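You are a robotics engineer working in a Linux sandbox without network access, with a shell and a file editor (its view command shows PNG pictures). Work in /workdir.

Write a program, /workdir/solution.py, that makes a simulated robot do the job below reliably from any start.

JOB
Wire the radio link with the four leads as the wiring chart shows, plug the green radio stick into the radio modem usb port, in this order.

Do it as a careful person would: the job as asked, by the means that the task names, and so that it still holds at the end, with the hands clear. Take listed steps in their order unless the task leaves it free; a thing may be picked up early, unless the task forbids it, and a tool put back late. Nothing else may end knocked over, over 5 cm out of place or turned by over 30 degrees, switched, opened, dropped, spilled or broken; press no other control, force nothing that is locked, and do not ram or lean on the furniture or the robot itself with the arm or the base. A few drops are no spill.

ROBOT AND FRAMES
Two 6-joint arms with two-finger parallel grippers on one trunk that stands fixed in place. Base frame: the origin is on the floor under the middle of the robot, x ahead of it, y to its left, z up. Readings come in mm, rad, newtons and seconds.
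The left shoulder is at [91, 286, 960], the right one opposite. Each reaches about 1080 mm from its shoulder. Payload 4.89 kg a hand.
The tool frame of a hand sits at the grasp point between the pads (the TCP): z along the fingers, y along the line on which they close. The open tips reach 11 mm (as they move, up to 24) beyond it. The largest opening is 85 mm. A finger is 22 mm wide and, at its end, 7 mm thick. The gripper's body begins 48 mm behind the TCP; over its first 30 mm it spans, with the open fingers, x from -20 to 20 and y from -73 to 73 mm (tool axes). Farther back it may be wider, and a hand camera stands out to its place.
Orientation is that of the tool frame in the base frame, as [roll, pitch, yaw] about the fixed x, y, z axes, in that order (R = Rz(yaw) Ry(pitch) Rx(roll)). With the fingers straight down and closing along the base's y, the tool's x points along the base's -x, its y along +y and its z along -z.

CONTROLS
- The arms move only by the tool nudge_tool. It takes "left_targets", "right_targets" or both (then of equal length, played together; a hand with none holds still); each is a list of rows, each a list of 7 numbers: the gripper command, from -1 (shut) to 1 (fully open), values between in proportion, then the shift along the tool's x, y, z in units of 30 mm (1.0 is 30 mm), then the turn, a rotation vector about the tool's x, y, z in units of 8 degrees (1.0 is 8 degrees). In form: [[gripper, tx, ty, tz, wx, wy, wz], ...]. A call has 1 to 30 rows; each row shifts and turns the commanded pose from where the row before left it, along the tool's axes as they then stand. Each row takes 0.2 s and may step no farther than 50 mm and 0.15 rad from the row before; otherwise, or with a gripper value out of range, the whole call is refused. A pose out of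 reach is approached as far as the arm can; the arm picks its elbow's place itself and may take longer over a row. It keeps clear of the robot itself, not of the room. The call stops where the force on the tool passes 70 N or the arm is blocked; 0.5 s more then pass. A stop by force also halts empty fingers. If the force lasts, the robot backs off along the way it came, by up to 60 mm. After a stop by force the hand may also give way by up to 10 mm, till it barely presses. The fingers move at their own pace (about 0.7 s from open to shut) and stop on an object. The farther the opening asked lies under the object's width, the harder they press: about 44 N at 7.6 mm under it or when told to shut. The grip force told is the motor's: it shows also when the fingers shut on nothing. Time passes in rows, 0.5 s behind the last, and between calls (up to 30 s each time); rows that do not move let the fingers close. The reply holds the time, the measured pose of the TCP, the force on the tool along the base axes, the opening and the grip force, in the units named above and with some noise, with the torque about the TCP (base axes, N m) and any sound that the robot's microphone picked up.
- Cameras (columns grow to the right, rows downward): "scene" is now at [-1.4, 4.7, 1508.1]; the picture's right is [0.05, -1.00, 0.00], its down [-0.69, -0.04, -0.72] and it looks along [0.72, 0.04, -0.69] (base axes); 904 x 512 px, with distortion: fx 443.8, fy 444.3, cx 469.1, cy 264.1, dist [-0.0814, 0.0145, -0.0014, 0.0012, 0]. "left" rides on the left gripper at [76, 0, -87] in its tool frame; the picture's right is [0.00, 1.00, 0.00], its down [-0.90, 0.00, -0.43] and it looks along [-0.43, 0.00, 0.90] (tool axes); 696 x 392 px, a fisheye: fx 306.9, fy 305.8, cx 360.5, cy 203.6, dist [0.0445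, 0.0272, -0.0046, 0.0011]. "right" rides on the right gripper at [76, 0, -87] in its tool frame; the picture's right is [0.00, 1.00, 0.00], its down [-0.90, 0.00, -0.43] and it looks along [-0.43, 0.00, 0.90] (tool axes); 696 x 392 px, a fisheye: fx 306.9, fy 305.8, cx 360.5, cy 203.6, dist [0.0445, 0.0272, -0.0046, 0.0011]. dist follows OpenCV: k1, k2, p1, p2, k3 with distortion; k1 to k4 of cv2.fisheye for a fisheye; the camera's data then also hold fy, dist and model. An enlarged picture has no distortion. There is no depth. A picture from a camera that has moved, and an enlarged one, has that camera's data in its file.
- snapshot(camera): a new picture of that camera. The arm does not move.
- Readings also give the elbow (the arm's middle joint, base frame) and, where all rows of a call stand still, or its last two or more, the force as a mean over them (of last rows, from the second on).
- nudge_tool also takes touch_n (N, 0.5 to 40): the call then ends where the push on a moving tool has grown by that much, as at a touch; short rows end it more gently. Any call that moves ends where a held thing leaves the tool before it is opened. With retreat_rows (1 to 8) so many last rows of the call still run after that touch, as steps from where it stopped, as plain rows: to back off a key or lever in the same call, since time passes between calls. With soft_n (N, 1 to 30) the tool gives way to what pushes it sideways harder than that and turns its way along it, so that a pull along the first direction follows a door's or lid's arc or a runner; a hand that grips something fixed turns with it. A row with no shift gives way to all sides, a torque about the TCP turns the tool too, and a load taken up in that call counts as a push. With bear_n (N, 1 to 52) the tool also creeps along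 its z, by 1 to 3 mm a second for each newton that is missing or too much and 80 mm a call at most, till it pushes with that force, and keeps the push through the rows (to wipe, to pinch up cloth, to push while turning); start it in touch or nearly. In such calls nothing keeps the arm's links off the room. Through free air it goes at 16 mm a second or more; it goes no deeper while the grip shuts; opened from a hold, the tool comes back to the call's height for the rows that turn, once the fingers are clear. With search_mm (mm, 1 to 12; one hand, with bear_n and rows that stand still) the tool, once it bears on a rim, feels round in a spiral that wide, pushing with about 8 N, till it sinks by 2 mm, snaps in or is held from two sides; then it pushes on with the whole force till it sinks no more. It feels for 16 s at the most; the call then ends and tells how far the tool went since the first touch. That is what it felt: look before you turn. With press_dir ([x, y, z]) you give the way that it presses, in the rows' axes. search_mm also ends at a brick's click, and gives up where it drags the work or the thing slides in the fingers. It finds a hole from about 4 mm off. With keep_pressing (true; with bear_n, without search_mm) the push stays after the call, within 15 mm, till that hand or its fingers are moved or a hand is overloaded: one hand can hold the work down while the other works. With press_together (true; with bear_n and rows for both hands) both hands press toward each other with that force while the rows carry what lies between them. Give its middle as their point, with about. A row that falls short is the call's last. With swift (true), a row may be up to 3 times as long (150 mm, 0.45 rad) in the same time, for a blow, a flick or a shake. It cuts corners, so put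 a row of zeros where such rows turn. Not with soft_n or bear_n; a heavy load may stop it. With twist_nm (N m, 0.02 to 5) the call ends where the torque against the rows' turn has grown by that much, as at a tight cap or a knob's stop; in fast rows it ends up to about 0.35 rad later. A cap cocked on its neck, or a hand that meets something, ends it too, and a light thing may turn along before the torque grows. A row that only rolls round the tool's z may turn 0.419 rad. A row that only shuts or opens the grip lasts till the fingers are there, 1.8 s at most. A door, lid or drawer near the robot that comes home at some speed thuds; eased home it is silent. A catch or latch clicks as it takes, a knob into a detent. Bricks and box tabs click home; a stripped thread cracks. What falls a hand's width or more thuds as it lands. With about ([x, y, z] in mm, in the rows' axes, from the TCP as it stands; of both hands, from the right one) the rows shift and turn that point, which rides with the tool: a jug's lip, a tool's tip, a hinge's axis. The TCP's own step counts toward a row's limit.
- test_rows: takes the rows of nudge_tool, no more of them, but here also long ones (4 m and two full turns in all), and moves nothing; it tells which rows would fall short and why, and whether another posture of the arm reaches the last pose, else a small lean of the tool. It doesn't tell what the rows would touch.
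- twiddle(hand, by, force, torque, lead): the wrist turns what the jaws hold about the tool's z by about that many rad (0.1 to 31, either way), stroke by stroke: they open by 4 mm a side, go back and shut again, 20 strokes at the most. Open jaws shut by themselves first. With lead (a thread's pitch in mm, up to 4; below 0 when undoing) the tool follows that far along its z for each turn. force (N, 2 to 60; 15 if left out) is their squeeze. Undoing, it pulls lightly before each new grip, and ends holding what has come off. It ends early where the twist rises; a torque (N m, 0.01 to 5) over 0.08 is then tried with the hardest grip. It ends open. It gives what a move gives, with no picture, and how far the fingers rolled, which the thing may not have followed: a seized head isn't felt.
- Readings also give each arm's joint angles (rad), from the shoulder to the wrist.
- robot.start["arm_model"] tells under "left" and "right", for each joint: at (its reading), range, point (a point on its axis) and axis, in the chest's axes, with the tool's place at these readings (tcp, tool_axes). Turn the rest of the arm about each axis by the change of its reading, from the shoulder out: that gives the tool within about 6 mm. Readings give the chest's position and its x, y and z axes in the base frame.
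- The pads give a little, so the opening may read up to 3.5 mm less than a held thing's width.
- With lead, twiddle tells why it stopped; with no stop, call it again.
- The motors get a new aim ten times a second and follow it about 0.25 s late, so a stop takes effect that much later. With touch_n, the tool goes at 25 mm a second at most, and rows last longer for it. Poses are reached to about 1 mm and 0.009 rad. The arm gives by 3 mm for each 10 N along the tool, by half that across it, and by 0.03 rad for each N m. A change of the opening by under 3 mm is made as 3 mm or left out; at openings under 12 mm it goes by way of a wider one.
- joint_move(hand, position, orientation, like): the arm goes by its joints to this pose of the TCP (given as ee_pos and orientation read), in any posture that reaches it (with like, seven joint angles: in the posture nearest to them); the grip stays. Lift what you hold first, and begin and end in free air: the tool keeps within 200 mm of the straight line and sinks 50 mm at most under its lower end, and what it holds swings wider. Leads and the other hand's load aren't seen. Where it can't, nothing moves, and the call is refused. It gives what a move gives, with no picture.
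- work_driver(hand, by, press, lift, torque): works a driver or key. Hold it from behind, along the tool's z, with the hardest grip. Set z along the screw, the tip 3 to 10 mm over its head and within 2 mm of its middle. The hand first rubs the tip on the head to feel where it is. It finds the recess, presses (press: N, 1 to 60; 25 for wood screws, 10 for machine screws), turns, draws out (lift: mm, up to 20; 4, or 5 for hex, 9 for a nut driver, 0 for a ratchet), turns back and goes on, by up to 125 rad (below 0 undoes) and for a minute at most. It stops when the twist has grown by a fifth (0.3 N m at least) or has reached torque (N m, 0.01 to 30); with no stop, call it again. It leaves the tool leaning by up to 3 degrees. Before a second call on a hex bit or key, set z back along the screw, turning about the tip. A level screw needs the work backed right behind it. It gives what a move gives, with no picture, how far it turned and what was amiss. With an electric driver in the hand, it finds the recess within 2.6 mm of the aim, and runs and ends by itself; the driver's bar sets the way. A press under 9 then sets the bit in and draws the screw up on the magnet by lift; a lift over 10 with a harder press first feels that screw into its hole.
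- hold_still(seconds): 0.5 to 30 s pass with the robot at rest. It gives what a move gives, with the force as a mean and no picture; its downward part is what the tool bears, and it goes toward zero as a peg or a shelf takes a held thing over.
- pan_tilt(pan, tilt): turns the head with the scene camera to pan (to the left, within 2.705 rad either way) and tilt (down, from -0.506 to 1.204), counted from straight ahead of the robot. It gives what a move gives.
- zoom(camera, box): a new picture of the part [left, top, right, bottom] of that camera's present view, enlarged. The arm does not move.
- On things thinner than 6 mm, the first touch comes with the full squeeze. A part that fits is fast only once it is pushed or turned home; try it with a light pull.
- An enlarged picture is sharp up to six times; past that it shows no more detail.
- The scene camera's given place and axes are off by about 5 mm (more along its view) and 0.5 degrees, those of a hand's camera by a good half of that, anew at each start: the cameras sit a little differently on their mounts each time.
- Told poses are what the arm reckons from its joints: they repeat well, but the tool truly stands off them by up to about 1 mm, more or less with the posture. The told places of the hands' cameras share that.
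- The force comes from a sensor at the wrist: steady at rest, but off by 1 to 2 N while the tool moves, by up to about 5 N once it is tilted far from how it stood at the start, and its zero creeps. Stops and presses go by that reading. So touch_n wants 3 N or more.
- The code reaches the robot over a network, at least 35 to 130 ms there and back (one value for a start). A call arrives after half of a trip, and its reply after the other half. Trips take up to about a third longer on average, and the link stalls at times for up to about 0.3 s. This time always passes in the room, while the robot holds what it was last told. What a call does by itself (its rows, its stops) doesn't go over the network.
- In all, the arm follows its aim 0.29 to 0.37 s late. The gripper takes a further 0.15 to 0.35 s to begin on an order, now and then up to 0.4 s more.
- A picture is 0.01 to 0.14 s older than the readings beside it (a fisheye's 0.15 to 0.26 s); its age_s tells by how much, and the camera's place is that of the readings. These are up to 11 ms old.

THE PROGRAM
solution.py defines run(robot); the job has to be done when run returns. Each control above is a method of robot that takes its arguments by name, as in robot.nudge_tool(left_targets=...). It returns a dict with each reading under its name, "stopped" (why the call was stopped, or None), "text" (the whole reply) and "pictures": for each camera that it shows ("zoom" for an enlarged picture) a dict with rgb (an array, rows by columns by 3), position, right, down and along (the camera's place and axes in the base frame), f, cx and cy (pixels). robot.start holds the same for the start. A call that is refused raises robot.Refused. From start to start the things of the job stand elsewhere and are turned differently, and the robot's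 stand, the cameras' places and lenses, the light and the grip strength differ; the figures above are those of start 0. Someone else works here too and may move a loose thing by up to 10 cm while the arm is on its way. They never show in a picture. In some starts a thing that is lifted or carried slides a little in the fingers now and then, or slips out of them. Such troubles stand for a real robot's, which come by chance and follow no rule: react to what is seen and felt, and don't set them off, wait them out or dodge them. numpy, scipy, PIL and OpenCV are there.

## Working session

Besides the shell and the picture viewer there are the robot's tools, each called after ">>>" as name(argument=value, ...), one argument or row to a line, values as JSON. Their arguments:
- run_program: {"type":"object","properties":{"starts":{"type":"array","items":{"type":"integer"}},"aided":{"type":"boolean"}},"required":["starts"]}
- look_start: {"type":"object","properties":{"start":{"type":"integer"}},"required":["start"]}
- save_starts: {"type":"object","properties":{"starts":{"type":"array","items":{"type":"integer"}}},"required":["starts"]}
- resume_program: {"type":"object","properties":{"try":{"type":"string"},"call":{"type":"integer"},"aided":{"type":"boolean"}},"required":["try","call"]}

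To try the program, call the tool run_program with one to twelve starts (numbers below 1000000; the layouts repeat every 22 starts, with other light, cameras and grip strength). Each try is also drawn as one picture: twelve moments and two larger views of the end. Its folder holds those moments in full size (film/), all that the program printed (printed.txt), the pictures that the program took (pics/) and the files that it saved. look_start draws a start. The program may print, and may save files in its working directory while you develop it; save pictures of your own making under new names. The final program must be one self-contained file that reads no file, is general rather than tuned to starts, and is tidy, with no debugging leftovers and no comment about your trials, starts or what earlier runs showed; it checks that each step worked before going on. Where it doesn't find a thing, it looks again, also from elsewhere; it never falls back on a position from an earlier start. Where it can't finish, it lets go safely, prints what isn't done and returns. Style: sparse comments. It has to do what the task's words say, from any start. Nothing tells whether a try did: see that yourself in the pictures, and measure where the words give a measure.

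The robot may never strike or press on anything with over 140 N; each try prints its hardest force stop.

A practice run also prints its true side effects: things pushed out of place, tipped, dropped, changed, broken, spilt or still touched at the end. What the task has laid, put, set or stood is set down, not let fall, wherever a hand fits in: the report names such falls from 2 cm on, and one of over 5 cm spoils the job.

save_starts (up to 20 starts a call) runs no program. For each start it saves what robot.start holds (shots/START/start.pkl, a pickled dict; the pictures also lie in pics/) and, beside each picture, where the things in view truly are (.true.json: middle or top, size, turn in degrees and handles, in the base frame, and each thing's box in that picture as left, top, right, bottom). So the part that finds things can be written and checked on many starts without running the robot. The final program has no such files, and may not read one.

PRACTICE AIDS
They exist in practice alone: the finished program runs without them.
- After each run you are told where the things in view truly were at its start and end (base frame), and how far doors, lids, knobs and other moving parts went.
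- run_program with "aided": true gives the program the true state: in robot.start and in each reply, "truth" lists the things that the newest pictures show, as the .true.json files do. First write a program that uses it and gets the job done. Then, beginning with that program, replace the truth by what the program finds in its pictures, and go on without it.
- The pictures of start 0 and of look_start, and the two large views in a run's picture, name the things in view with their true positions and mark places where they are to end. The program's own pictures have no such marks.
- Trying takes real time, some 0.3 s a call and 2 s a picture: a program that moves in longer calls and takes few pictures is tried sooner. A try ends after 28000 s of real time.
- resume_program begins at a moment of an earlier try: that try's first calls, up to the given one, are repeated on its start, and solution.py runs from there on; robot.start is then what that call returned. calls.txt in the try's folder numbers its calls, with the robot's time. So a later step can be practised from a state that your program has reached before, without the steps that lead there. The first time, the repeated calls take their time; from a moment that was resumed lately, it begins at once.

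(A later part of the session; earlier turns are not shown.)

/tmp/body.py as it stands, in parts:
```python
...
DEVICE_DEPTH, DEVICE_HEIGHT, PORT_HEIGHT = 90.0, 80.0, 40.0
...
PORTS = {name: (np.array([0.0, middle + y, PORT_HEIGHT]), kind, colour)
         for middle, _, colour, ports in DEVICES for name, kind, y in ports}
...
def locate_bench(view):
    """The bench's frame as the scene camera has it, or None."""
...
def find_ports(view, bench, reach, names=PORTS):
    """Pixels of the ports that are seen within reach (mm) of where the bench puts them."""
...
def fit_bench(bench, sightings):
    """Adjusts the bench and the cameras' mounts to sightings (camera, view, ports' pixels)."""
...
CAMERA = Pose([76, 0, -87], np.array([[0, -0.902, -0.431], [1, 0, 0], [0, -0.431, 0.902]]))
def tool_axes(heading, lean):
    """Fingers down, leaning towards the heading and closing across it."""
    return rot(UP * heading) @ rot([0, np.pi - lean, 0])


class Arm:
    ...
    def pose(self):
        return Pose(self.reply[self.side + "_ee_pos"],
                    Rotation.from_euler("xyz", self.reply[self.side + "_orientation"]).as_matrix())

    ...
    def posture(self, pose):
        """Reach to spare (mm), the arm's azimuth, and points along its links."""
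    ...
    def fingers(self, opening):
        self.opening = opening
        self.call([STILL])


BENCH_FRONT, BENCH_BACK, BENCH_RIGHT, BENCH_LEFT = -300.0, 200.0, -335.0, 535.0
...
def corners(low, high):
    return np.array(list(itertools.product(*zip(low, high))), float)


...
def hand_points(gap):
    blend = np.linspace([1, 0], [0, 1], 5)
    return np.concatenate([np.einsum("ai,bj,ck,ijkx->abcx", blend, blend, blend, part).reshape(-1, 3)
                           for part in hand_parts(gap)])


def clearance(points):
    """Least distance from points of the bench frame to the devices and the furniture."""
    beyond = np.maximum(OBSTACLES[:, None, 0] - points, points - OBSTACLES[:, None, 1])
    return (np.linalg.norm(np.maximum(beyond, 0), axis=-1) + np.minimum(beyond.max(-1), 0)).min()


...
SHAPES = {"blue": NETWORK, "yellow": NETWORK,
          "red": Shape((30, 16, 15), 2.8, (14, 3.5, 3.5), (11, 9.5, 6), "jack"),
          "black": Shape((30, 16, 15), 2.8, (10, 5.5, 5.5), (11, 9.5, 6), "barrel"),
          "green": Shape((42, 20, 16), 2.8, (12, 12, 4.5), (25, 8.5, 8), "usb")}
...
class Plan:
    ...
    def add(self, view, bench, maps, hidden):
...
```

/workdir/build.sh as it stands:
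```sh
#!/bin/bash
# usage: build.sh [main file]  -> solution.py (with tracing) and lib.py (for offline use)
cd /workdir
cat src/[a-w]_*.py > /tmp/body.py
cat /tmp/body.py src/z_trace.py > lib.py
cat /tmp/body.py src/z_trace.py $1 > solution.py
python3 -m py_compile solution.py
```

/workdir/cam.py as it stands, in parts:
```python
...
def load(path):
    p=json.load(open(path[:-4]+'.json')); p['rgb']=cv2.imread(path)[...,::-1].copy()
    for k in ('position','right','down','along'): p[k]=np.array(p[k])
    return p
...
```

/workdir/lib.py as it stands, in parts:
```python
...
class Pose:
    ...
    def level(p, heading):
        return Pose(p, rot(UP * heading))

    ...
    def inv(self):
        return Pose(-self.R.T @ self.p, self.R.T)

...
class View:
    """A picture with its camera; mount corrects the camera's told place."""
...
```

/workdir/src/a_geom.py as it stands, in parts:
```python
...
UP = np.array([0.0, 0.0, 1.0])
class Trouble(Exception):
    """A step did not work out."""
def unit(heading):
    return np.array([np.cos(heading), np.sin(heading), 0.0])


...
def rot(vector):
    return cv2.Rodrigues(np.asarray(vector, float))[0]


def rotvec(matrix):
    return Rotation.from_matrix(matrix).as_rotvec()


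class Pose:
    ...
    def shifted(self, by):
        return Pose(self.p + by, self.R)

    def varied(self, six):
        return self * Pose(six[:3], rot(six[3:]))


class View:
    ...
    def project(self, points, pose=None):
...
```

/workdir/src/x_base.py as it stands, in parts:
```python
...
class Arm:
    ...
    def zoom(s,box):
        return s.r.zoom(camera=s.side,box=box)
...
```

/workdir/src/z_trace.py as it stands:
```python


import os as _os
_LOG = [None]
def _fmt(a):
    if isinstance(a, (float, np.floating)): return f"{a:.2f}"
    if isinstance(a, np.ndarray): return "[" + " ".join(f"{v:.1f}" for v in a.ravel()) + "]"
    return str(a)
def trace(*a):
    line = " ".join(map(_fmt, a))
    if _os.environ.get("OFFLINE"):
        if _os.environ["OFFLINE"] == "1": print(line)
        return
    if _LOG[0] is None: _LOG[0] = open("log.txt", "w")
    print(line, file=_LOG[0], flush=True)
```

View /workdir/v/a.png

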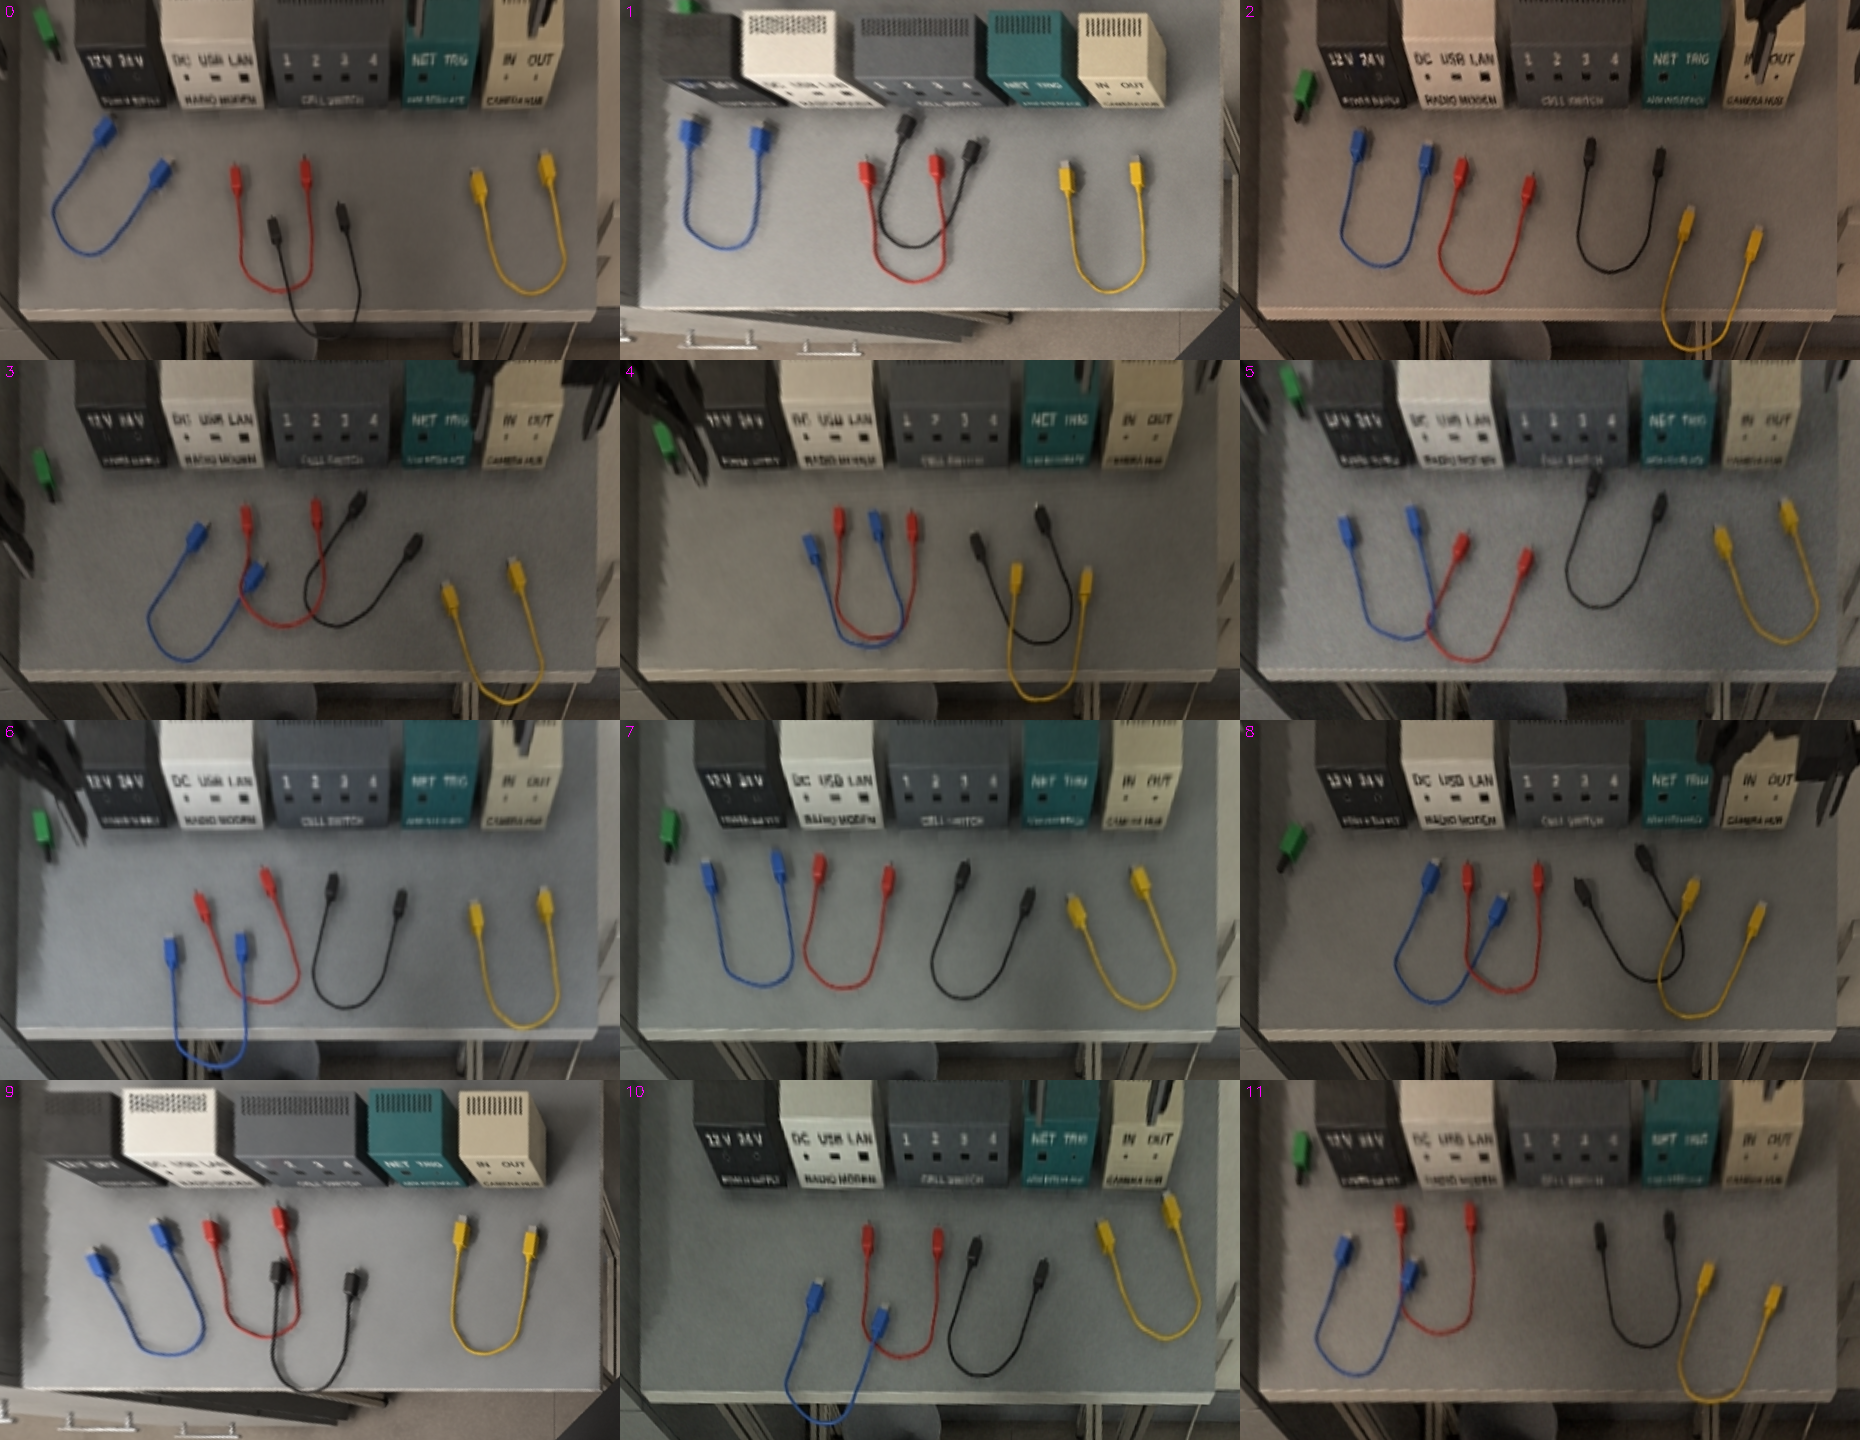

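View /workdir/v/b.png

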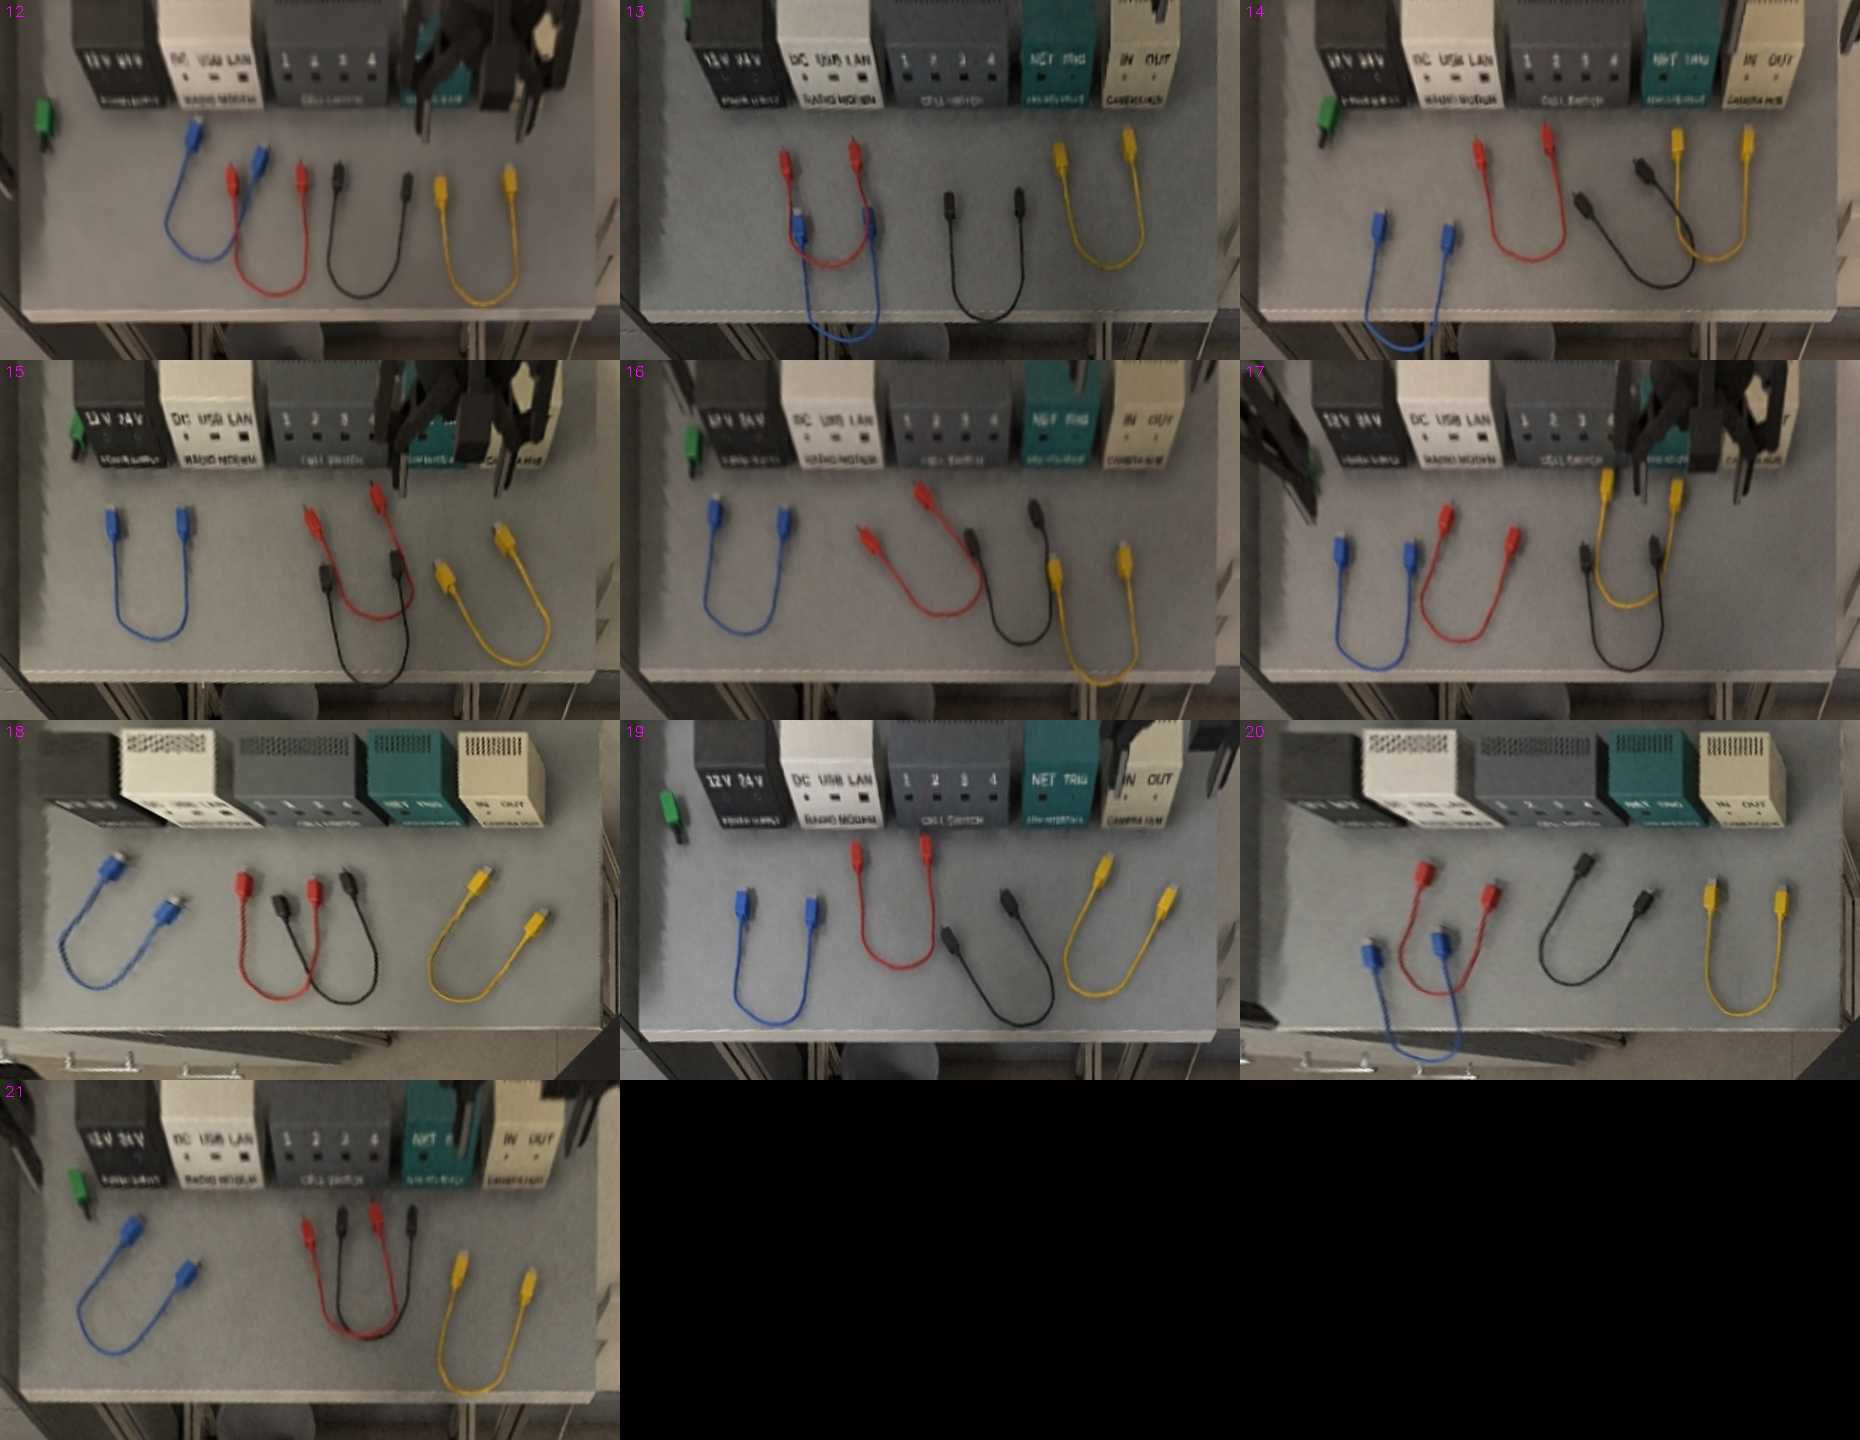

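```bash
cd /workdir && ls shots/9 shots/9/pics && python3 -c "
import json
d=json.load(open('shots/9/pics/000_scene.true.json'))
for t in (d if isinstance(d,list) else d.get('things',d)): print(t)
" | head -30; cat runs/006_start9/log.txt | head -50; cat runs/006_start9/calls.txt | head -20
```

```text
shots/9:
pics
start.pkl

shots/9/pics:
000_left.json
000_left.png
000_left.true.json
000_right.json
000_right.png
000_right.true.json
000_scene.json
000_scene.png
000_scene.true.json
{'name': 'blue network lead', 'centre': [720.0, 434.0, 743.0], 'corners': [[660.0, 415.0, 742.0], [778.0, 357.0, 747.0], [814.0, 455.0, 747.0], [703.0, 490.0, 742.0]], 'top_z': 747.0, 'box': [363, 170, 428, 219]}
{'name': 'blue network plug', 'centre': [838.0, 446.0, 747.0], 'size': [16.0, 15.0, 55.0], 'yaw': -110.0, 'tilt': 90, 'foot_top_z': [740.0, 755.0], 'box': [394, 158, 412, 172]}
{'name': 'blue network plug', 'centre': [802.0, 348.0, 747.0], 'size': [16.0, 15.0, 55.0], 'yaw': -110.0, 'tilt': 90, 'foot_top_z': [740.0, 755.0], 'box': [426, 174, 443, 189]}
{'name': 'red trigger lead', 'centre': [637.0, 309.0, 743.0], 'corners': [[575.0, 306.0, 742.0], [673.0, 220.0, 747.0], [733.0, 306.0, 747.0], [629.0, 367.0, 742.0]], 'top_z': 747.0, 'box': [400, 204, 471, 257]}
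{'name': 'red trigger plug', 'centre': [754.0, 291.0, 747.0], 'size': [16.0, 15.0, 56.0], 'yaw': -125.0, 'tilt': 90, 'foot_top_z': [740.0, 755.0], 'box': [441, 193, 461, 205]}
{'name': 'red trigger plug', 'centre': [695.0, 205.0, 747.0], 'size': [16.0, 15.0, 56.0], 'yaw': -124.0, 'tilt': 90, 'foot_top_z': [740.0, 755.0], 'box': [470, 217, 490, 231]}
{'name': 'black power lead', 'centre': [531.0, 316.0, 745.0], 'corners': [[537.0, 220.0, 748.0], [624.0, 284.0, 748.0], [526.0, 376.0, 744.0], [475.0, 336.0, 742.0]], 'top_z': 748.0, 'box': [376, 238, 452, 292]}
{'name': 'black power plug', 'centre': [640.0, 266.0, 748.0], 'size': [16.0, 15.0, 52.0], 'yaw': -139.0, 'tilt': 89, 'foot_top_z': [740.0, 756.0], 'box': [436, 230, 458, 242]}
{'name': 'black power plug', 'centre': [552.0, 201.0, 747.0], 'size': [16.0, 15.0, 52.0], 'yaw': -143.0, 'tilt': 90, 'foot_top_z': [740.0, 755.0], 'box': [452, 267, 476, 279]}
{'name': 'yellow network lead', 'centre': [384.0, 86.0, 743.0], 'corners': [[391.0, -10.0, 747.0], [474.0, 52.0, 747.0], [375.0, 146.0, 742.0], [327.0, 102.0, 742.0]], 'top_z': 747.0, 'box': [463, 321, 553, 389]}
{'name': 'yellow network plug', 'centre': [489.0, 32.0, 747.0], 'size': [16.0, 15.0, 55.0], 'yaw': -143.0, 'tilt': 90, 'foot_top_z': [740.0, 755.0], 'box': [527, 310, 555, 325]}
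{'name': 'yellow network plug', 'centre': [406.0, -30.0, 747.0], 'size': [16.0, 15.0, 55.0], 'yaw': -143.0, 'tilt': 90, 'foot_top_z': [740.0, 755.0], 'box': [552, 355, 581, 372]}
bench guess [639.3 61.9 724.2] -44.57 10
home left 30 [447.4 489.2 1130.0]
    left 5 t 4.90 [447.1 488.9 1129.4] F [0.4 0.0 -0.2] gap 85.30 
home right -15 [382.8 -195.0 1130.0]
    right 5 t 6.60 [382.4 -195.3 1130.3] F [0.1 0.1 -0.3] gap 85.30 
[np.float64(365.3163074329132), np.float64(181.73568576508242), np.float64(724.35589096554), np.float64(507.5423498281015)] 1.51 times; it has an f, cx and cy of its own (513, 904, 3)
[np.float64(302.73463412513513), np.float64(93.06275812074901), np.float64(571.5565959978127), np.float64(304.6789805668436)] 2.39 times; it has an f, cx and cy of its own (513, 904, 3)
view left 300 0 10 175.43 -79.91
    left 13 t 10.90 [823.5 303.7 871.7] F [-0.2 0.1 -0.1] gap 85.30 
elbow [339.2 437.6 1279.9] [339.1, 431.1, 1279.9]
view left 230 35 40 295.66 -197.90
    left 7 t 13.20 [716.3 241.3 838.1] F [0.2 0.3 -0.6] gap 85.30 
elbow [307.6 410.2 1305.2] [306.8, 403.9, 1306.1]
view left 200 -35 40 250.03 -197.90
    left 10 t 16.80 [763.9 289.4 837.3] F [-0.2 0.5 0.5] gap 85.30 
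elbow [323.1 482.3 1287.9] [324.0, 476.1, 1288.0]
view left 60 -20 15 301.24 -103.04
    left 5 t 18.50 [661.1 147.1 867.3] F [-0.2 0.5 -0.6] gap 85.30 
elbow [256.1 392.5 1336.0] [253.9, 385.2, 1336.2]
view left 60 0 45 223.22 -263.21
    left 5 t 20.30 [616.2 169.7 829.4] F [0.0 0.6 0.0] gap 85.30 
elbow [291.6 421.9 1316.3] [291.8, 414.8, 1316.0]
    left 10 t 23.30 [846.2 361.2 953.7] F [-0.5 0.1 -0.4] gap 85.30 
    left 14 t 26.90 [446.4 488.6 1129.6] F [0.2 -0.2 0.3] gap 85.30 
view right -150 0 10 311.05 29.19
    right 9 t 29.40 [506.9 -18.1 870.6] F [-0.2 -0.1 0.4] gap 85.30 
elbow [207.5 -323.8 1346.9] [205.0, -318.1, 1345.8]
view right -120 -35 40 132.74 -65.54
    right 7 t 31.50 [538.7 60.8 837.9] F [-0.6 0.8 1.7] gap 85.30 
elbow [289.8 -192.7 1236.1] [284.9, -187.9, 1235.9]
view right -60 35 40 334.71 -66.02
    right 10 t 34.30 [512.1 33.1 838.2] F [-1.0 0.1 0.1] gap 85.30 
elbow [235.3 -248.4 1307.2] [230.1, -244.1, 1308.0]
view right 40 20 15 162.82 15.33
    right 4 t 35.80 [624.2 109.6 867.0] F [-0.3 0.1 0.2] gap 85.30 
elbow [292.9 -242.0 1267.8] [289.0, -236.1, 1268.1]
view right 40 0 45 114.37 -99.22
    right 5 t 37.60 [601.0 154.7 829.7] F [-1.1 0.2 1.2] gap 85.30 
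elbow [291.4 -149.9 1192.9] [284.8, -145.9, 1194.0]
    right 15 t 41.40 [382.0 -195.1 1130.0] F [-0.2 0.3 -0.2] gap 85.30 
1 4.9 s nudge_tool
2 6.6 s nudge_tool
3 6.6 s snapshot
4 6.7 s zoom
5 6.8 s zoom
6 10.9 s nudge_tool
7 11.0 s snapshot
8 13.2 s nudge_tool
9 13.3 s snapshot
10 16.8 s nudge_tool
11 16.9 s snapshot
12 18.5 s nudge_tool
13 18.6 s snapshot
14 20.3 s nudge_tool
15 20.4 s snapshot
16 20.4 s zoom
17 23.3 s nudge_tool
18 23.4 s snapshot
19 26.9 s nudge_tool
20 29.4 s nudge_tool
```

```bash
cd /workdir && python3 - <<'E'
import os; os.environ['OFFLINE']='0'
from lib import *
import pickle
np.set_printoptions(precision=1,suppress=True,linewidth=150)
B=pickle.load(open('benches.pkl','rb'))
for k in range(22):
    st=pickle.load(open(f'shots/{k}/start.pkl','rb')); b=Pose.level(*B[k][:2])
    o=[]
    for s in ('left','right'):
        R=Rotation.from_euler('xyz',st[s+'_orientation']).as_matrix(); t=Pose(st[s+'_ee_pos'],R)
        c=t.inv()*View(st['pictures'][s]).told
        o+= [b.inv()(t.p), np.degrees(st[s+'_orientation']), ]
    print(k,*o,st['head pan, tilt'],c.p, st['chest position'])
print(st.keys()); print({k:v for k,v in st['pictures']['left'].items() if k!='rgb'})
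E
```

```text
0 [-267.4  429.4  274.8] [ 180.     0.1 -180. ] [-336.5  -63.4  359.5] [179.9   0.1 179.9] [0.056, 0.766] [ 76.6  -0.2 -88. ] [0.1, -0.2, 960.1]
1 [-409.5  196.8  344.4] [-180.     0.1  179.9] [   3.5 -119.2  313.5] [-180.    0.  180.] [0.171, 0.902] [ 76.3  -0.2 -87.5] [0.0, -0.1, 959.8]
2 [-250.   425.2  334.3] [180.    0.  179.9] [-317.3 -155.9  307.3] [180.   0. 180.] [0.368, 0.922] [ 76.5  -0.1 -87.8] [0.0, -0.0, 960.2]
3 [-419.2  394.1  284.2] [179.8   0.1 179.7] [-354.7 -120.9  339.6] [179.9   0.1 179.8] [0.094, 0.773] [ 76.1   0.2 -87.5] [0.0, 0.0, 959.9]
4 [-369.7  314.4  322.1] [-179.9   -0.1  179.9] [-351.1 -111.   369.4] [ 180.    0. -180.] [0.054, 0.773] [ 76.1   0.  -87.7] [-0.0, 0.1, 960.1]
5 [-334.3  343.8  337.9] [180.    0.  179.9] [-340.1 -131.4  369.3] [179.9   0.1 179.9] [0.204, 0.756] [ 76.3   0.  -87.8] [-0.0, 0.1, 959.9]
6 [-339.3  322.9  318.7] [180.   -0.1 180. ] [-352.1 -159.7  393. ] [-180.     0.   179.9] [0.005, 0.785] [ 76.4   0.5 -87.6] [0.1, 0.1, 960.2]
7 [-233.1  363.9  350. ] [180.    0.  179.9] [-277.3 -171.2  347.4] [-180.     0.   179.9] [0.054, 0.735] [ 76.3   0.  -87.3] [0.0, -0.0, 960.1]
8 [-232.5  417.9  300.7] [180.    0.1 180. ] [-352.3 -119.6  326. ] [180.    0.  179.9] [0.103, 0.749] [ 76.6   0.  -87.4] [-0.2, 0.0, 959.8]
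9 [-350.1  287.   362.2] [-180.     0.  -179.9] [ -50.  -185.4  382.6] [-179.9    0.2 -179.9] [0.278, 0.883] [ 75.9  -0.  -87.7] [-0.0, 0.2, 960.0]
10 [-294.9  469.9  340.6] [179.9   0.  179.8] [-357.8  -83.2  350.9] [179.9   0.  179.9] [-0.035, 0.785] [ 76.5  -0.2 -87.3] [-0.0, 0.0, 960.2]
11 [-306.2  442.2  283.1] [-180.    0.  180.] [-348.7  -67.6  371.9] [-180.    0.  180.] [0.087, 0.766] [ 76.1   0.2 -87.5] [-0.1, 0.0, 960.0]
12 [-430.6  361.8  312.3] [-180.    -0.1 -179.8] [-348.  -112.4  285.7] [-180.     0.   179.9] [0.021, 0.766] [ 76.6  -0.2 -87.3] [0.1, -0.0, 960.0]
13 [-351.   410.1  321.4] [180.    0.  179.9] [-268.8 -206.6  307.1] [179.9   0.  179.9] [0.178, 0.756] [ 76.   -0.1 -87.6] [0.1, -0.0, 959.9]
14 [-378.4  403.1  359.9] [180.   0. 180.] [-347.6 -134.   355.7] [179.8   0.  180. ] [0.218, 0.773] [ 76.3  -0.  -87.5] [-0.0, 0.0, 960.0]
15 [-350.5  427.8  367.7] [ 180.    0. -180.] [-348.   -69.3  276.1] [179.8   0.1 180. ] [0.141, 0.778] [ 76.2  -0.1 -87.5] [0.1, 0.0, 960.1]
16 [-316.2  328.5  334. ] [-180.    0.  180.] [-344.8  -96.   368.7] [-180.    0.  180.] [0.166, 0.768] [ 76.3  -0.2 -87.4] [0.0, -0.1, 960.1]
17 [-396.2  315.1  305.7] [-180.     0.   179.9] [-348.5  -89.6  281.8] [180.    0.  179.9] [0.229, 0.764] [ 77.3  -0.1 -86.9] [-0.1, 0.0, 960.0]
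18 [-426.3  188.2  265.8] [180.   0. 180.] [  18.9 -138.   351.5] [180.   0. 180.] [0.3, 0.883] [ 76.5  -0.3 -87.6] [0.1, -0.0, 959.8]
19 [-293.5  498.9  359.6] [-179.9   -0.1  179.9] [-285.9 -166.9  279.8] [-179.9    0.   179.9] [0.061, 0.744] [ 76.3   0.1 -87.4] [-0.2, -0.2, 959.8]
20 [-372.1  125.2  339.4] [-180.    0. -180.] [  35.7 -131.4  303.1] [ 180.    0. -180.] [0.374, 0.899] [ 76.4  -0.1 -87.4] [-0.0, 0.1, 960.0]
21 [-319.2  376.3  279.9] [-180.     0.   179.9] [-354.4 -111.9  330. ] [179.9   0.  179.9] [0.22, 0.813] [ 76.2   0.  -87.5] [-0.0, -0.0, 960.0]
dict_keys(['stopped', 'text', 'time_s', 'left_ee_pos', 'left_orientation', 'left_wrist_force', 'left_ft_torque', 'left_finger_gap', 'left_gripper_force', 'left_joint angles', 'left_elbow', 'right_ee_pos', 'right_orientation', 'right_wrist_force', 'right_ft_torque', 'right_finger_gap', 'right_gripper_force', 'right_joint angles', 'right_elbow', 'chest position', 'chest axes', 'head pan, tilt', 'pictures', 'arm_model'])
{'position': array([ 499.9,  375.6, 1111.6]), 'right': array([-0.,  1., -0.]), 'down': array([0.9, 0. , 0.4]), 'along': array([ 0.4,  0. , -0.9]), 'f': 306.9, 'cx': 360.5, 'cy': 203.6, 'fy': 305.8, 'dist': array([ 0.,  0., -0.,  0.]), 'model': 'fisheye', 'age_s': 0.154}
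```

```bash
cd /workdir && cat > src/f_cell.py <<'E'


SURVEY = {  # the port row's y, the hand's heading and its lean in degrees
    "left": ((300, 0, 10), (230, 35, 40), (200, -35, 40), (60, -20, 15), (60, 0, 45)),
    "right": ((-150, 0, 10), (-120, -35, 40), (-60, 35, 40), (40, 20, 15), (40, 0, 45)),
}


class Cell:
    """The robot at its bench. Poses are in the bench frame unless they come from an arm."""

    def __init__(self, robot):
        self.robot = robot
        self.arms = {side: Arm(robot, side) for side in ("left", "right")}
        self.pictures = dict(robot.start["pictures"])
        self.mounts = {camera: np.zeros(6) for camera in self.pictures}
        self.sightings, self.homes, self.bench = [], {}, None

    def where(self, arm):
        return self.bench.inv() * arm.pose

    def reach(self, arm, tool):
        """Millimetres to spare when the arm holds its hand there."""
        spare, _, links = arm.posture(self.bench * tool)
        twist = abs(arm.twist(self.bench * tool))
        return min(spare, 90 - self.bench.inv()(links)[:, 0].max(), (2.9 - twist) * 100)

    def move(self, arm, *tools, **options):
        arm.move(*(self.bench * tool for tool in tools), **options)

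    def travel(self, arm, goal):
        """Takes the empty hand to goal over everything that is on the bench, with the other one at home."""
        for other in self.arms.values():
            if other is not arm:
                self.go_home(other)
        self.hop(arm, goal)

    def hop(self, arm, goal):
        start, points = self.where(arm), hand_points(round(arm.opening))
        turn = rotvec(start.R.T @ goal.R)
        floor = min(start.p[2], goal.p[2], 70) if np.linalg.norm(goal.p - start.p) < 120 else 90
        for height in (floor, 130, 170, 240):
            a, b = (Pose([*p.p[:2], max(p.p[2], height)], p.R) for p in (start, goal))
            way = [Pose(a.p + (b.p - a.p) * t, a.R @ rot(turn * t)) for t in np.linspace(0, 1, 25)]
            room = [clearance(p(points)) for p in way]
            if min(room) >= min(15, room[0] - 1, room[-1] - 1):
                break
        self.move(arm, a, b, goal)

    def go_home(self, arm):
        if np.linalg.norm(arm.pose.p - self.homes[arm.side].p) > 10:
            self.hop(arm, self.bench.inv() * self.homes[arm.side])

    def find_home(self, arm):
        """A place for the hand that leaves the bench in the scene camera's view and the arm off the wall."""
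        for azimuth in np.radians(np.arange(30, -41, -5)) * (1 if arm.side == "left" else -1):
            home = Pose(arm.base + 370 * unit(azimuth) + arm.offset * unit(azimuth + np.pi / 2) + 170 * UP,
                        tool_axes(azimuth, 0))
            if self.bench.inv()(arm.posture(home)[2])[:, 0].max() < 70:
                break
        return home

    def look(self, camera, points=None):
        """A new picture, enlarged to just show the points if there are any."""
        if points is None:
            self.pictures[camera] = self.robot.snapshot(camera=camera)["pictures"][camera]
            return View(self.pictures[camera], self.mounts[camera])
        whole = View(self.pictures[camera], self.mounts[camera])
        if camera in self.arms:
            whole.pose = (self.arms[camera].pose * CAMERA).varied(self.mounts[camera])
        pixels, size = whole.project(self.bench(points)), whole.rgb.shape[1::-1]
        low = np.clip(pixels.min(0), 0, np.subtract(size, 40))
        high = np.clip(pixels.max(0), low + 39, np.subtract(size, 1))
        reply = self.robot.zoom(camera=camera, box=[int(v) for v in (*low, *high)])
        keep(reply)
        return View(reply["pictures"]["zoom"], self.mounts[camera])

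    def note_ports(self, camera, view):
        """Improves the bench's place and the camera's mount by the ports in the view."""
        names = [name for name, (point, _, _) in PORTS.items()
                 if camera == "scene" or np.linalg.norm(self.bench(point) - view.pose.p) < 330]
        known = any(camera == sighting[0] for sighting in self.sightings)
        pixels = find_ports(view, self.bench, 8 if known else 26, names) if names else {}
        trace("ports", camera, len(pixels))
        if len(pixels) >= 2:
            self.sightings.append((camera, view, pixels))
            self.bench, mounts, _ = fit_bench(self.bench, self.sightings)
            self.mounts.update(mounts)

    def scene_views(self):
        for arm in self.arms.values():
            self.go_home(arm)
        return [self.look("scene", corners((BENCH_FRONT - 20, low, 0), (130, high, 76)))
                for low, high in ((BENCH_RIGHT - 35, 130), (60, BENCH_LEFT + 25))]

    def survey(self):
        """Finds the bench and adjusts all three cameras on its ports."""
        self.bench = locate_bench(View(self.pictures["scene"]))
        for pan, tilt in ((0.15, 0.8), (0.6, 0.8), (-0.3, 0.8)):
            if self.bench is None:
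                self.robot.pan_tilt(pan=pan, tilt=tilt)
                self.bench = locate_bench(self.look("scene"))
        if self.bench is None:
            raise Trouble("the devices of the radio link were not found")
        self.homes = {side: self.find_home(arm) for side, arm in self.arms.items()}
        for side, arm in self.arms.items():
            arm.move(self.homes[side])
        self.note_ports("scene", self.look("scene"))
        for view in self.scene_views():
            self.note_ports("scene", view)
        for side, arm in self.arms.items():
            for y, heading, lean in SURVEY[side]:
                axes = tool_axes(*np.radians([heading, lean]))
                tool = Pose([0, y, PORT_HEIGHT] - axes @ (CAMERA.p + 220 * CAMERA.R[:, 2]), axes)
                if self.reach(arm, tool) > 15:
                    self.travel(arm, tool)
                    self.note_ports(side, self.look(side))
            if sum(side == sighting[0] for sighting in self.sightings) < 2:
                raise Trouble(f"the {side} hand's camera did not see the ports")
        trace("bench", self.bench.p, np.degrees(self.bench.heading), *[np.r_[m[:3], m[3:] * 1000] for m in self.mounts.values()])
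E
cat >> src/z_trace.py <<'E'
_TRUTH = []
def keep(reply):
    _TRUTH[:] = reply.get("truth") or []
def true_plugs(cell, colour):
    out = []
    for t in _TRUTH:
        if t["name"].startswith(colour) and ("plug" in t["name"] or "stick" in t["name"]) and "yaw" in t:
            sh = SHAPES[colour]; h = np.radians(t["yaw"] + 90)
            out.append(cell.bench.inv() * Pose.level(np.array(t["centre"]) - unit(h) * (sh.tip + sh.end) / 2, h))
    return out
E
cat > src/x_close.py <<'E'


import pickle
def grip_pose(plug, lean):
    h = plug.heading
    return Pose([*(plug.p - 7 * unit(h))[:2], 24.2 * np.cos(lean) + 11 * np.sin(lean) + 1.2], tool_axes(h, lean))

def run(robot):
    cell = Cell(robot)
    cell.survey()
    data = []
    def rec(kind, colour, arm, view, plug):
        data.append(dict(kind=kind, colour=colour, side=arm and arm.side, view=view.__dict__ | dict(told=(view.told.p, view.told.R), pose=(view.pose.p, view.pose.R)),
                         tool=arm and (arm.pose.p, arm.pose.R), gap=arm and arm.gap, plug=plug and (plug.p, plug.R), truth=list(_TRUTH)))
    keep(cell.robot.snapshot(camera="scene"))
    for v in cell.scene_views(): rec("scene", None, None, v, None)
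    keep(cell.robot.snapshot(camera="scene"))
    plugs = [(c, p) for c in SHAPES for p in true_plugs(cell, c)]
    plugs.sort(key=lambda x: -x[1].p[1])
    seen = set()
    for c, p in plugs:
        lean = np.radians(15)
        g = grip_pose(p, lean)
        arm = max(cell.arms.values(), key=lambda a: cell.reach(a, g))
        top = g.shifted(UP * 45)
        room = clearance(g(hand_points(40))); room2 = clearance(top(hand_points(40)))
        trace("plug", c, p.p, np.degrees(p.heading), arm.side, cell.reach(arm, g), room, room2)
        if cell.reach(arm, g) < 5 or room2 < 5: continue
        if arm.opening != 40: arm.fingers(40)
        box = p(corners((-40, -25, -7), (40, 25, 8)))
        over = Pose([*(p.p + 45 * unit(p.heading))[:2], 75], tool_axes(p.heading, 0))
        while clearance(over(hand_points(40))) < 10: over = over.shifted(UP * 10)
        if cell.reach(arm, over) > 5 and (c == "black" or c not in seen):
            cell.travel(arm, over)
            rec("over", c, arm, cell.look(arm.side, box), p)
        cell.travel(arm, top)
        rec("top", c, arm, cell.look(arm.side, box), p)
        if room > 3 and (c == "black" or c not in seen):
            seen.add(c)
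            cell.move(arm, g, step=15, exact=True)
            rec("down", c, arm, cell.look(arm.side, box), p)
            arm.fingers(0)
            rec("shut", c, arm, cell.look(arm.side, box), p)
            cell.move(arm, g.shifted(UP * 33), step=15)
            rec("held", c, arm, cell.look(arm.side, box + UP * 33), p)
            cell.move(arm, g, step=15)
            arm.fingers(40)
            cell.move(arm, top, step=15)
    for arm in cell.arms.values(): cell.go_home(arm)
    pickle.dump((cell.bench.p, cell.bench.heading, data), open("close.pkl", "wb"))
E
./build.sh src/x_close.py
```

```text
(no output)
```

>>> run_program(
  starts=[9,13,3,8],
  aided=true,
)

```text
start 9: the program ran to its end; ended at 123 s after 108 calls; force stops 0; side effects: none; picture: runs/007_start9/film.png
truly, at the start (base frame, mm): blue network lead middle [720.0, 434.0, 743.0]; blue network plug middle [838.0, 446.0, 747.0], turned -110.0 degrees; blue network plug middle [802.0, 348.0, 747.0], turned -110.0 degrees; red trigger lead middle [637.0, 309.0, 743.0]; red trigger plug middle [754.0, 291.0, 747.0], turned -125.0 degrees; red trigger plug middle [695.0, 205.0, 747.0], turned -124.0 degrees; black power lead middle [531.0, 316.0, 745.0]; black power plug middle [640.0, 266.0, 748.0], turned -139.0 degrees; black power plug middle [552.0, 201.0, 747.0], turned -143.0 degrees; yellow network lead middle [384.0, 86.0, 743.0]; yellow network plug middle [489.0, 32.0, 747.0], turned -143.0 degrees; yellow network plug middle [406.0, -30.0, 747.0], turned -143.0 degrees
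truly, at the end (base frame, mm): blue network lead middle [720.0, 434.0, 743.0]; blue network plug middle [838.0, 446.0, 747.0], turned -110.0 degrees; blue network plug middle [802.0, 348.0, 747.0], turned -110.0 degrees; red trigger lead middle [636.0, 308.0, 743.0]; red trigger plug middle [754.0, 291.0, 747.0], turned -125.0 degrees; red trigger plug middle [694.0, 204.0, 747.0], turned -121.0 degrees; black power lead middle [531.0, 316.0, 745.0]; black power plug middle [640.0, 266.0, 748.0], turned -139.0 degrees; black power plug middle [551.0, 202.0, 747.0], turned -143.0 degrees; yellow network lead middle [384.0, 86.0, 743.0]; yellow network plug middle [489.0, 32.0, 747.0], turned -143.0 degrees; yellow network plug middle [406.0, -30.0, 747.0], turned -143.0 degrees; green radio stick middle [1007.0, 312.0, 748.0], turned -143.0 degrees; radio modem usb port middle [798.0, 231.0, 780.0], turned -135.0 degrees
truly, parts that move: top tool drawer unit drawer slides from 0 (shut) to 405 (open) mm: 0 at the start, 0 to 0 on the way, 0 at the end

start 13: the program ran to its end; ended at 140 s after 112 calls; force stops 1, the hardest at 217 N; side effects: none; picture: runs/007_start13/film.png
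truly, at the start (base frame, mm): blue network lead middle [611.0, 277.0, 743.0]; blue network plug middle [711.0, 340.0, 747.0], turned -84.0 degrees; blue network plug middle [722.0, 236.0, 747.0], turned -84.0 degrees; red trigger lead middle [709.0, 293.0, 752.0]; red trigger plug middle [806.0, 359.0, 747.0], turned -83.0 degrees; red trigger plug middle [819.0, 256.0, 747.0], turned -83.0 degrees; black power lead middle [641.0, 61.0, 743.0]; black power plug middle [744.0, 117.0, 747.0], turned -88.0 degrees; black power plug middle [748.0, 13.0, 747.0], turned -88.0 degrees; yellow network lead middle [720.0, -119.0, 743.0]; yellow network plug middle [815.0, -47.0, 747.0], turned -79.0 degrees; yellow network plug middle [835.0, -149.0, 747.0], turned -79.0 degrees; green radio stick middle [1027.0, 497.0, 748.0], turned -102.0 degrees; yellow cleaning cloth middle [819.0, 758.0, 851.0], its own corners [[948.0, 899.0, 851.0], [688.0, 889.0, 851.0], [695.0, 626.0, 851.0], [954.0, 636.0, 852.0]], 100% lying open
truly, at the end (base frame, mm): blue network lead middle [612.0, 270.0, 743.0]; blue network plug middle [714.0, 298.0, 747.0], turned -99.0 degrees; blue network plug middle [722.0, 236.0, 747.0], turned -84.0 degrees; red trigger lead middle [711.0, 271.0, 750.0]; red trigger plug middle [804.0, 354.0, 747.0], turned -67.0 degrees; red trigger plug middle [818.0, 257.0, 747.0], turned -72.0 degrees; black power lead middle [640.0, 62.0, 743.0]; black power plug middle [743.0, 118.0, 747.0], turned -88.0 degrees; black power plug middle [747.0, 15.0, 747.0], turned -88.0 degrees; yellow network lead middle [719.0, -119.0, 743.0]; yellow network plug middle [812.0, -46.0, 747.0], turned -79.0 degrees; yellow network plug middle [835.0, -149.0, 747.0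], turned -79.0 degrees; green radio stick middle [1027.0, 497.0, 748.0], turned -102.0 degrees; radio modem usb port middle [901.0, 277.0, 780.0], turned -90.0 degrees

start 3: the program ran to its end; ended at 162 s after 121 calls; force stops 0; side effects: none; picture: runs/007_start3/film.png
truly, at the start (base frame, mm): blue network lead middle [670.0, 279.0, 743.0]; blue network plug middle [788.0, 263.0, 747.0], turned -124.0 degrees; blue network plug middle [730.0, 177.0, 747.0], turned -124.0 degrees; red trigger lead middle [713.0, 134.0, 748.0]; red trigger plug middle [814.0, 189.0, 747.0], turned -85.0 degrees; red trigger plug middle [823.0, 86.0, 747.0], turned -85.0 degrees; black power lead middle [719.0, 46.0, 743.0]; black power plug middle [834.0, 25.0, 747.0], turned -126.0 degrees; black power plug middle [772.0, -59.0, 747.0], turned -126.0 degrees; yellow network lead middle [611.0, -198.0, 743.0]; yellow network plug middle [694.0, -113.0, 747.0], turned -71.0 degrees; yellow network plug middle [729.0, -211.0, 747.0], turned -71.0 degrees; green radio stick middle [876.0, 489.0, 748.0], turned -75.0 degrees
truly, at the end (base frame, mm): blue network lead middle [670.0, 280.0, 743.0]; blue network plug middle [788.0, 263.0, 747.0], turned -123.0 degrees; blue network plug middle [730.0, 177.0, 747.0], turned -124.0 degrees; red trigger lead middle [712.0, 136.0, 748.0]; red trigger plug middle [814.0, 190.0, 747.0], turned -85.0 degrees; red trigger plug middle [822.0, 86.0, 747.0], turned -88.0 degrees; black power lead middle [719.0, 45.0, 743.0]; black power plug middle [834.0, 26.0, 747.0], turned -125.0 degrees; black power plug middle [773.0, -59.0, 747.0], turned -126.0 degrees; yellow network lead middle [611.0,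 -197.0, 743.0]; yellow network plug middle [694.0, -112.0, 747.0], turned -71.0 degrees; yellow network plug middle [729.0, -211.0, 747.0], turned -71.0 degrees; green radio stick middle [806.0, 464.0, 748.0], turned -77.0 degrees; radio modem usb port middle [901.0, 227.0, 780.0], turned -90.0 degrees

start 8: the program ran to its end; ended at 150 s after 113 calls; force stops 0; side effects: none; picture: runs/007_start8/film.png
truly, at the start (base frame, mm): blue network lead middle [696.0, 268.0, 743.0]; blue network plug middle [816.0, 272.0, 747.0], turned -113.0 degrees; blue network plug middle [767.0, 172.0, 747.0], turned -116.0 degrees; red trigger lead middle [709.0, 165.0, 745.0]; red trigger plug middle [816.0, 217.0, 747.0], turned -90.0 degrees; red trigger plug middle [816.0, 113.0, 747.0], turned -90.0 degrees; black power lead middle [727.0, -50.0, 743.0]; black power plug middle [793.0, 46.0, 747.0], turned -60.0 degrees; black power plug middle [844.0, -44.0, 747.0], turned -60.0 degrees; yellow network lead middle [673.0, -122.0, 745.0]; yellow network plug middle [791.0, -114.0, 747.0], turned -113.0 degrees; yellow network plug middle [751.0, -211.0, 747.0], turned -112.0 degrees; green radio stick middle [859.0, 481.0, 748.0], turned -117.0 degrees; yellow cleaning cloth middle [819.0, 708.0, 851.0], its own corners [[948.0, 849.0, 851.0], [688.0, 839.0, 851.0], [695.0, 576.0, 851.0], [954.0, 586.0, 852.0]], 100% lying open
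truly, at the end (base frame, mm): blue network lead middle [696.0, 268.0, 743.0]; blue network plug middle [816.0, 271.0, 747.0], turned -114.0 degrees; blue network plug middle [767.0, 172.0, 747.0], turned -116.0 degrees; red trigger lead middle [709.0, 165.0, 745.0]; red trigger plug middle [816.0, 216.0, 747.0], turned -90.0 degrees; red trigger plug middle [816.0, 113.0, 747.0], turned -90.0 degrees; black power lead middle [727.0, -50.0, 743.0]; black power plug middle [793.0, 46.0, 747.0], turned -60.0 degrees; black power plug middle [844.0, -43.0, 747.0], turned -60.0 degrees; yellow network lead middle [673.0, -122.0, 745.0]; yellow network plug middle [791.0, -113.0, 747.0], turned -113.0 degrees; yellow network plug middle [751.0, -211.0, 747.0], turned -112.0 degrees; green radio stick middle [804.0, 491.0, 748.0], turned -112.0 degrees; radio modem usb port middle [901.0, 227.0, 780.0], turned -90.0 degrees
```

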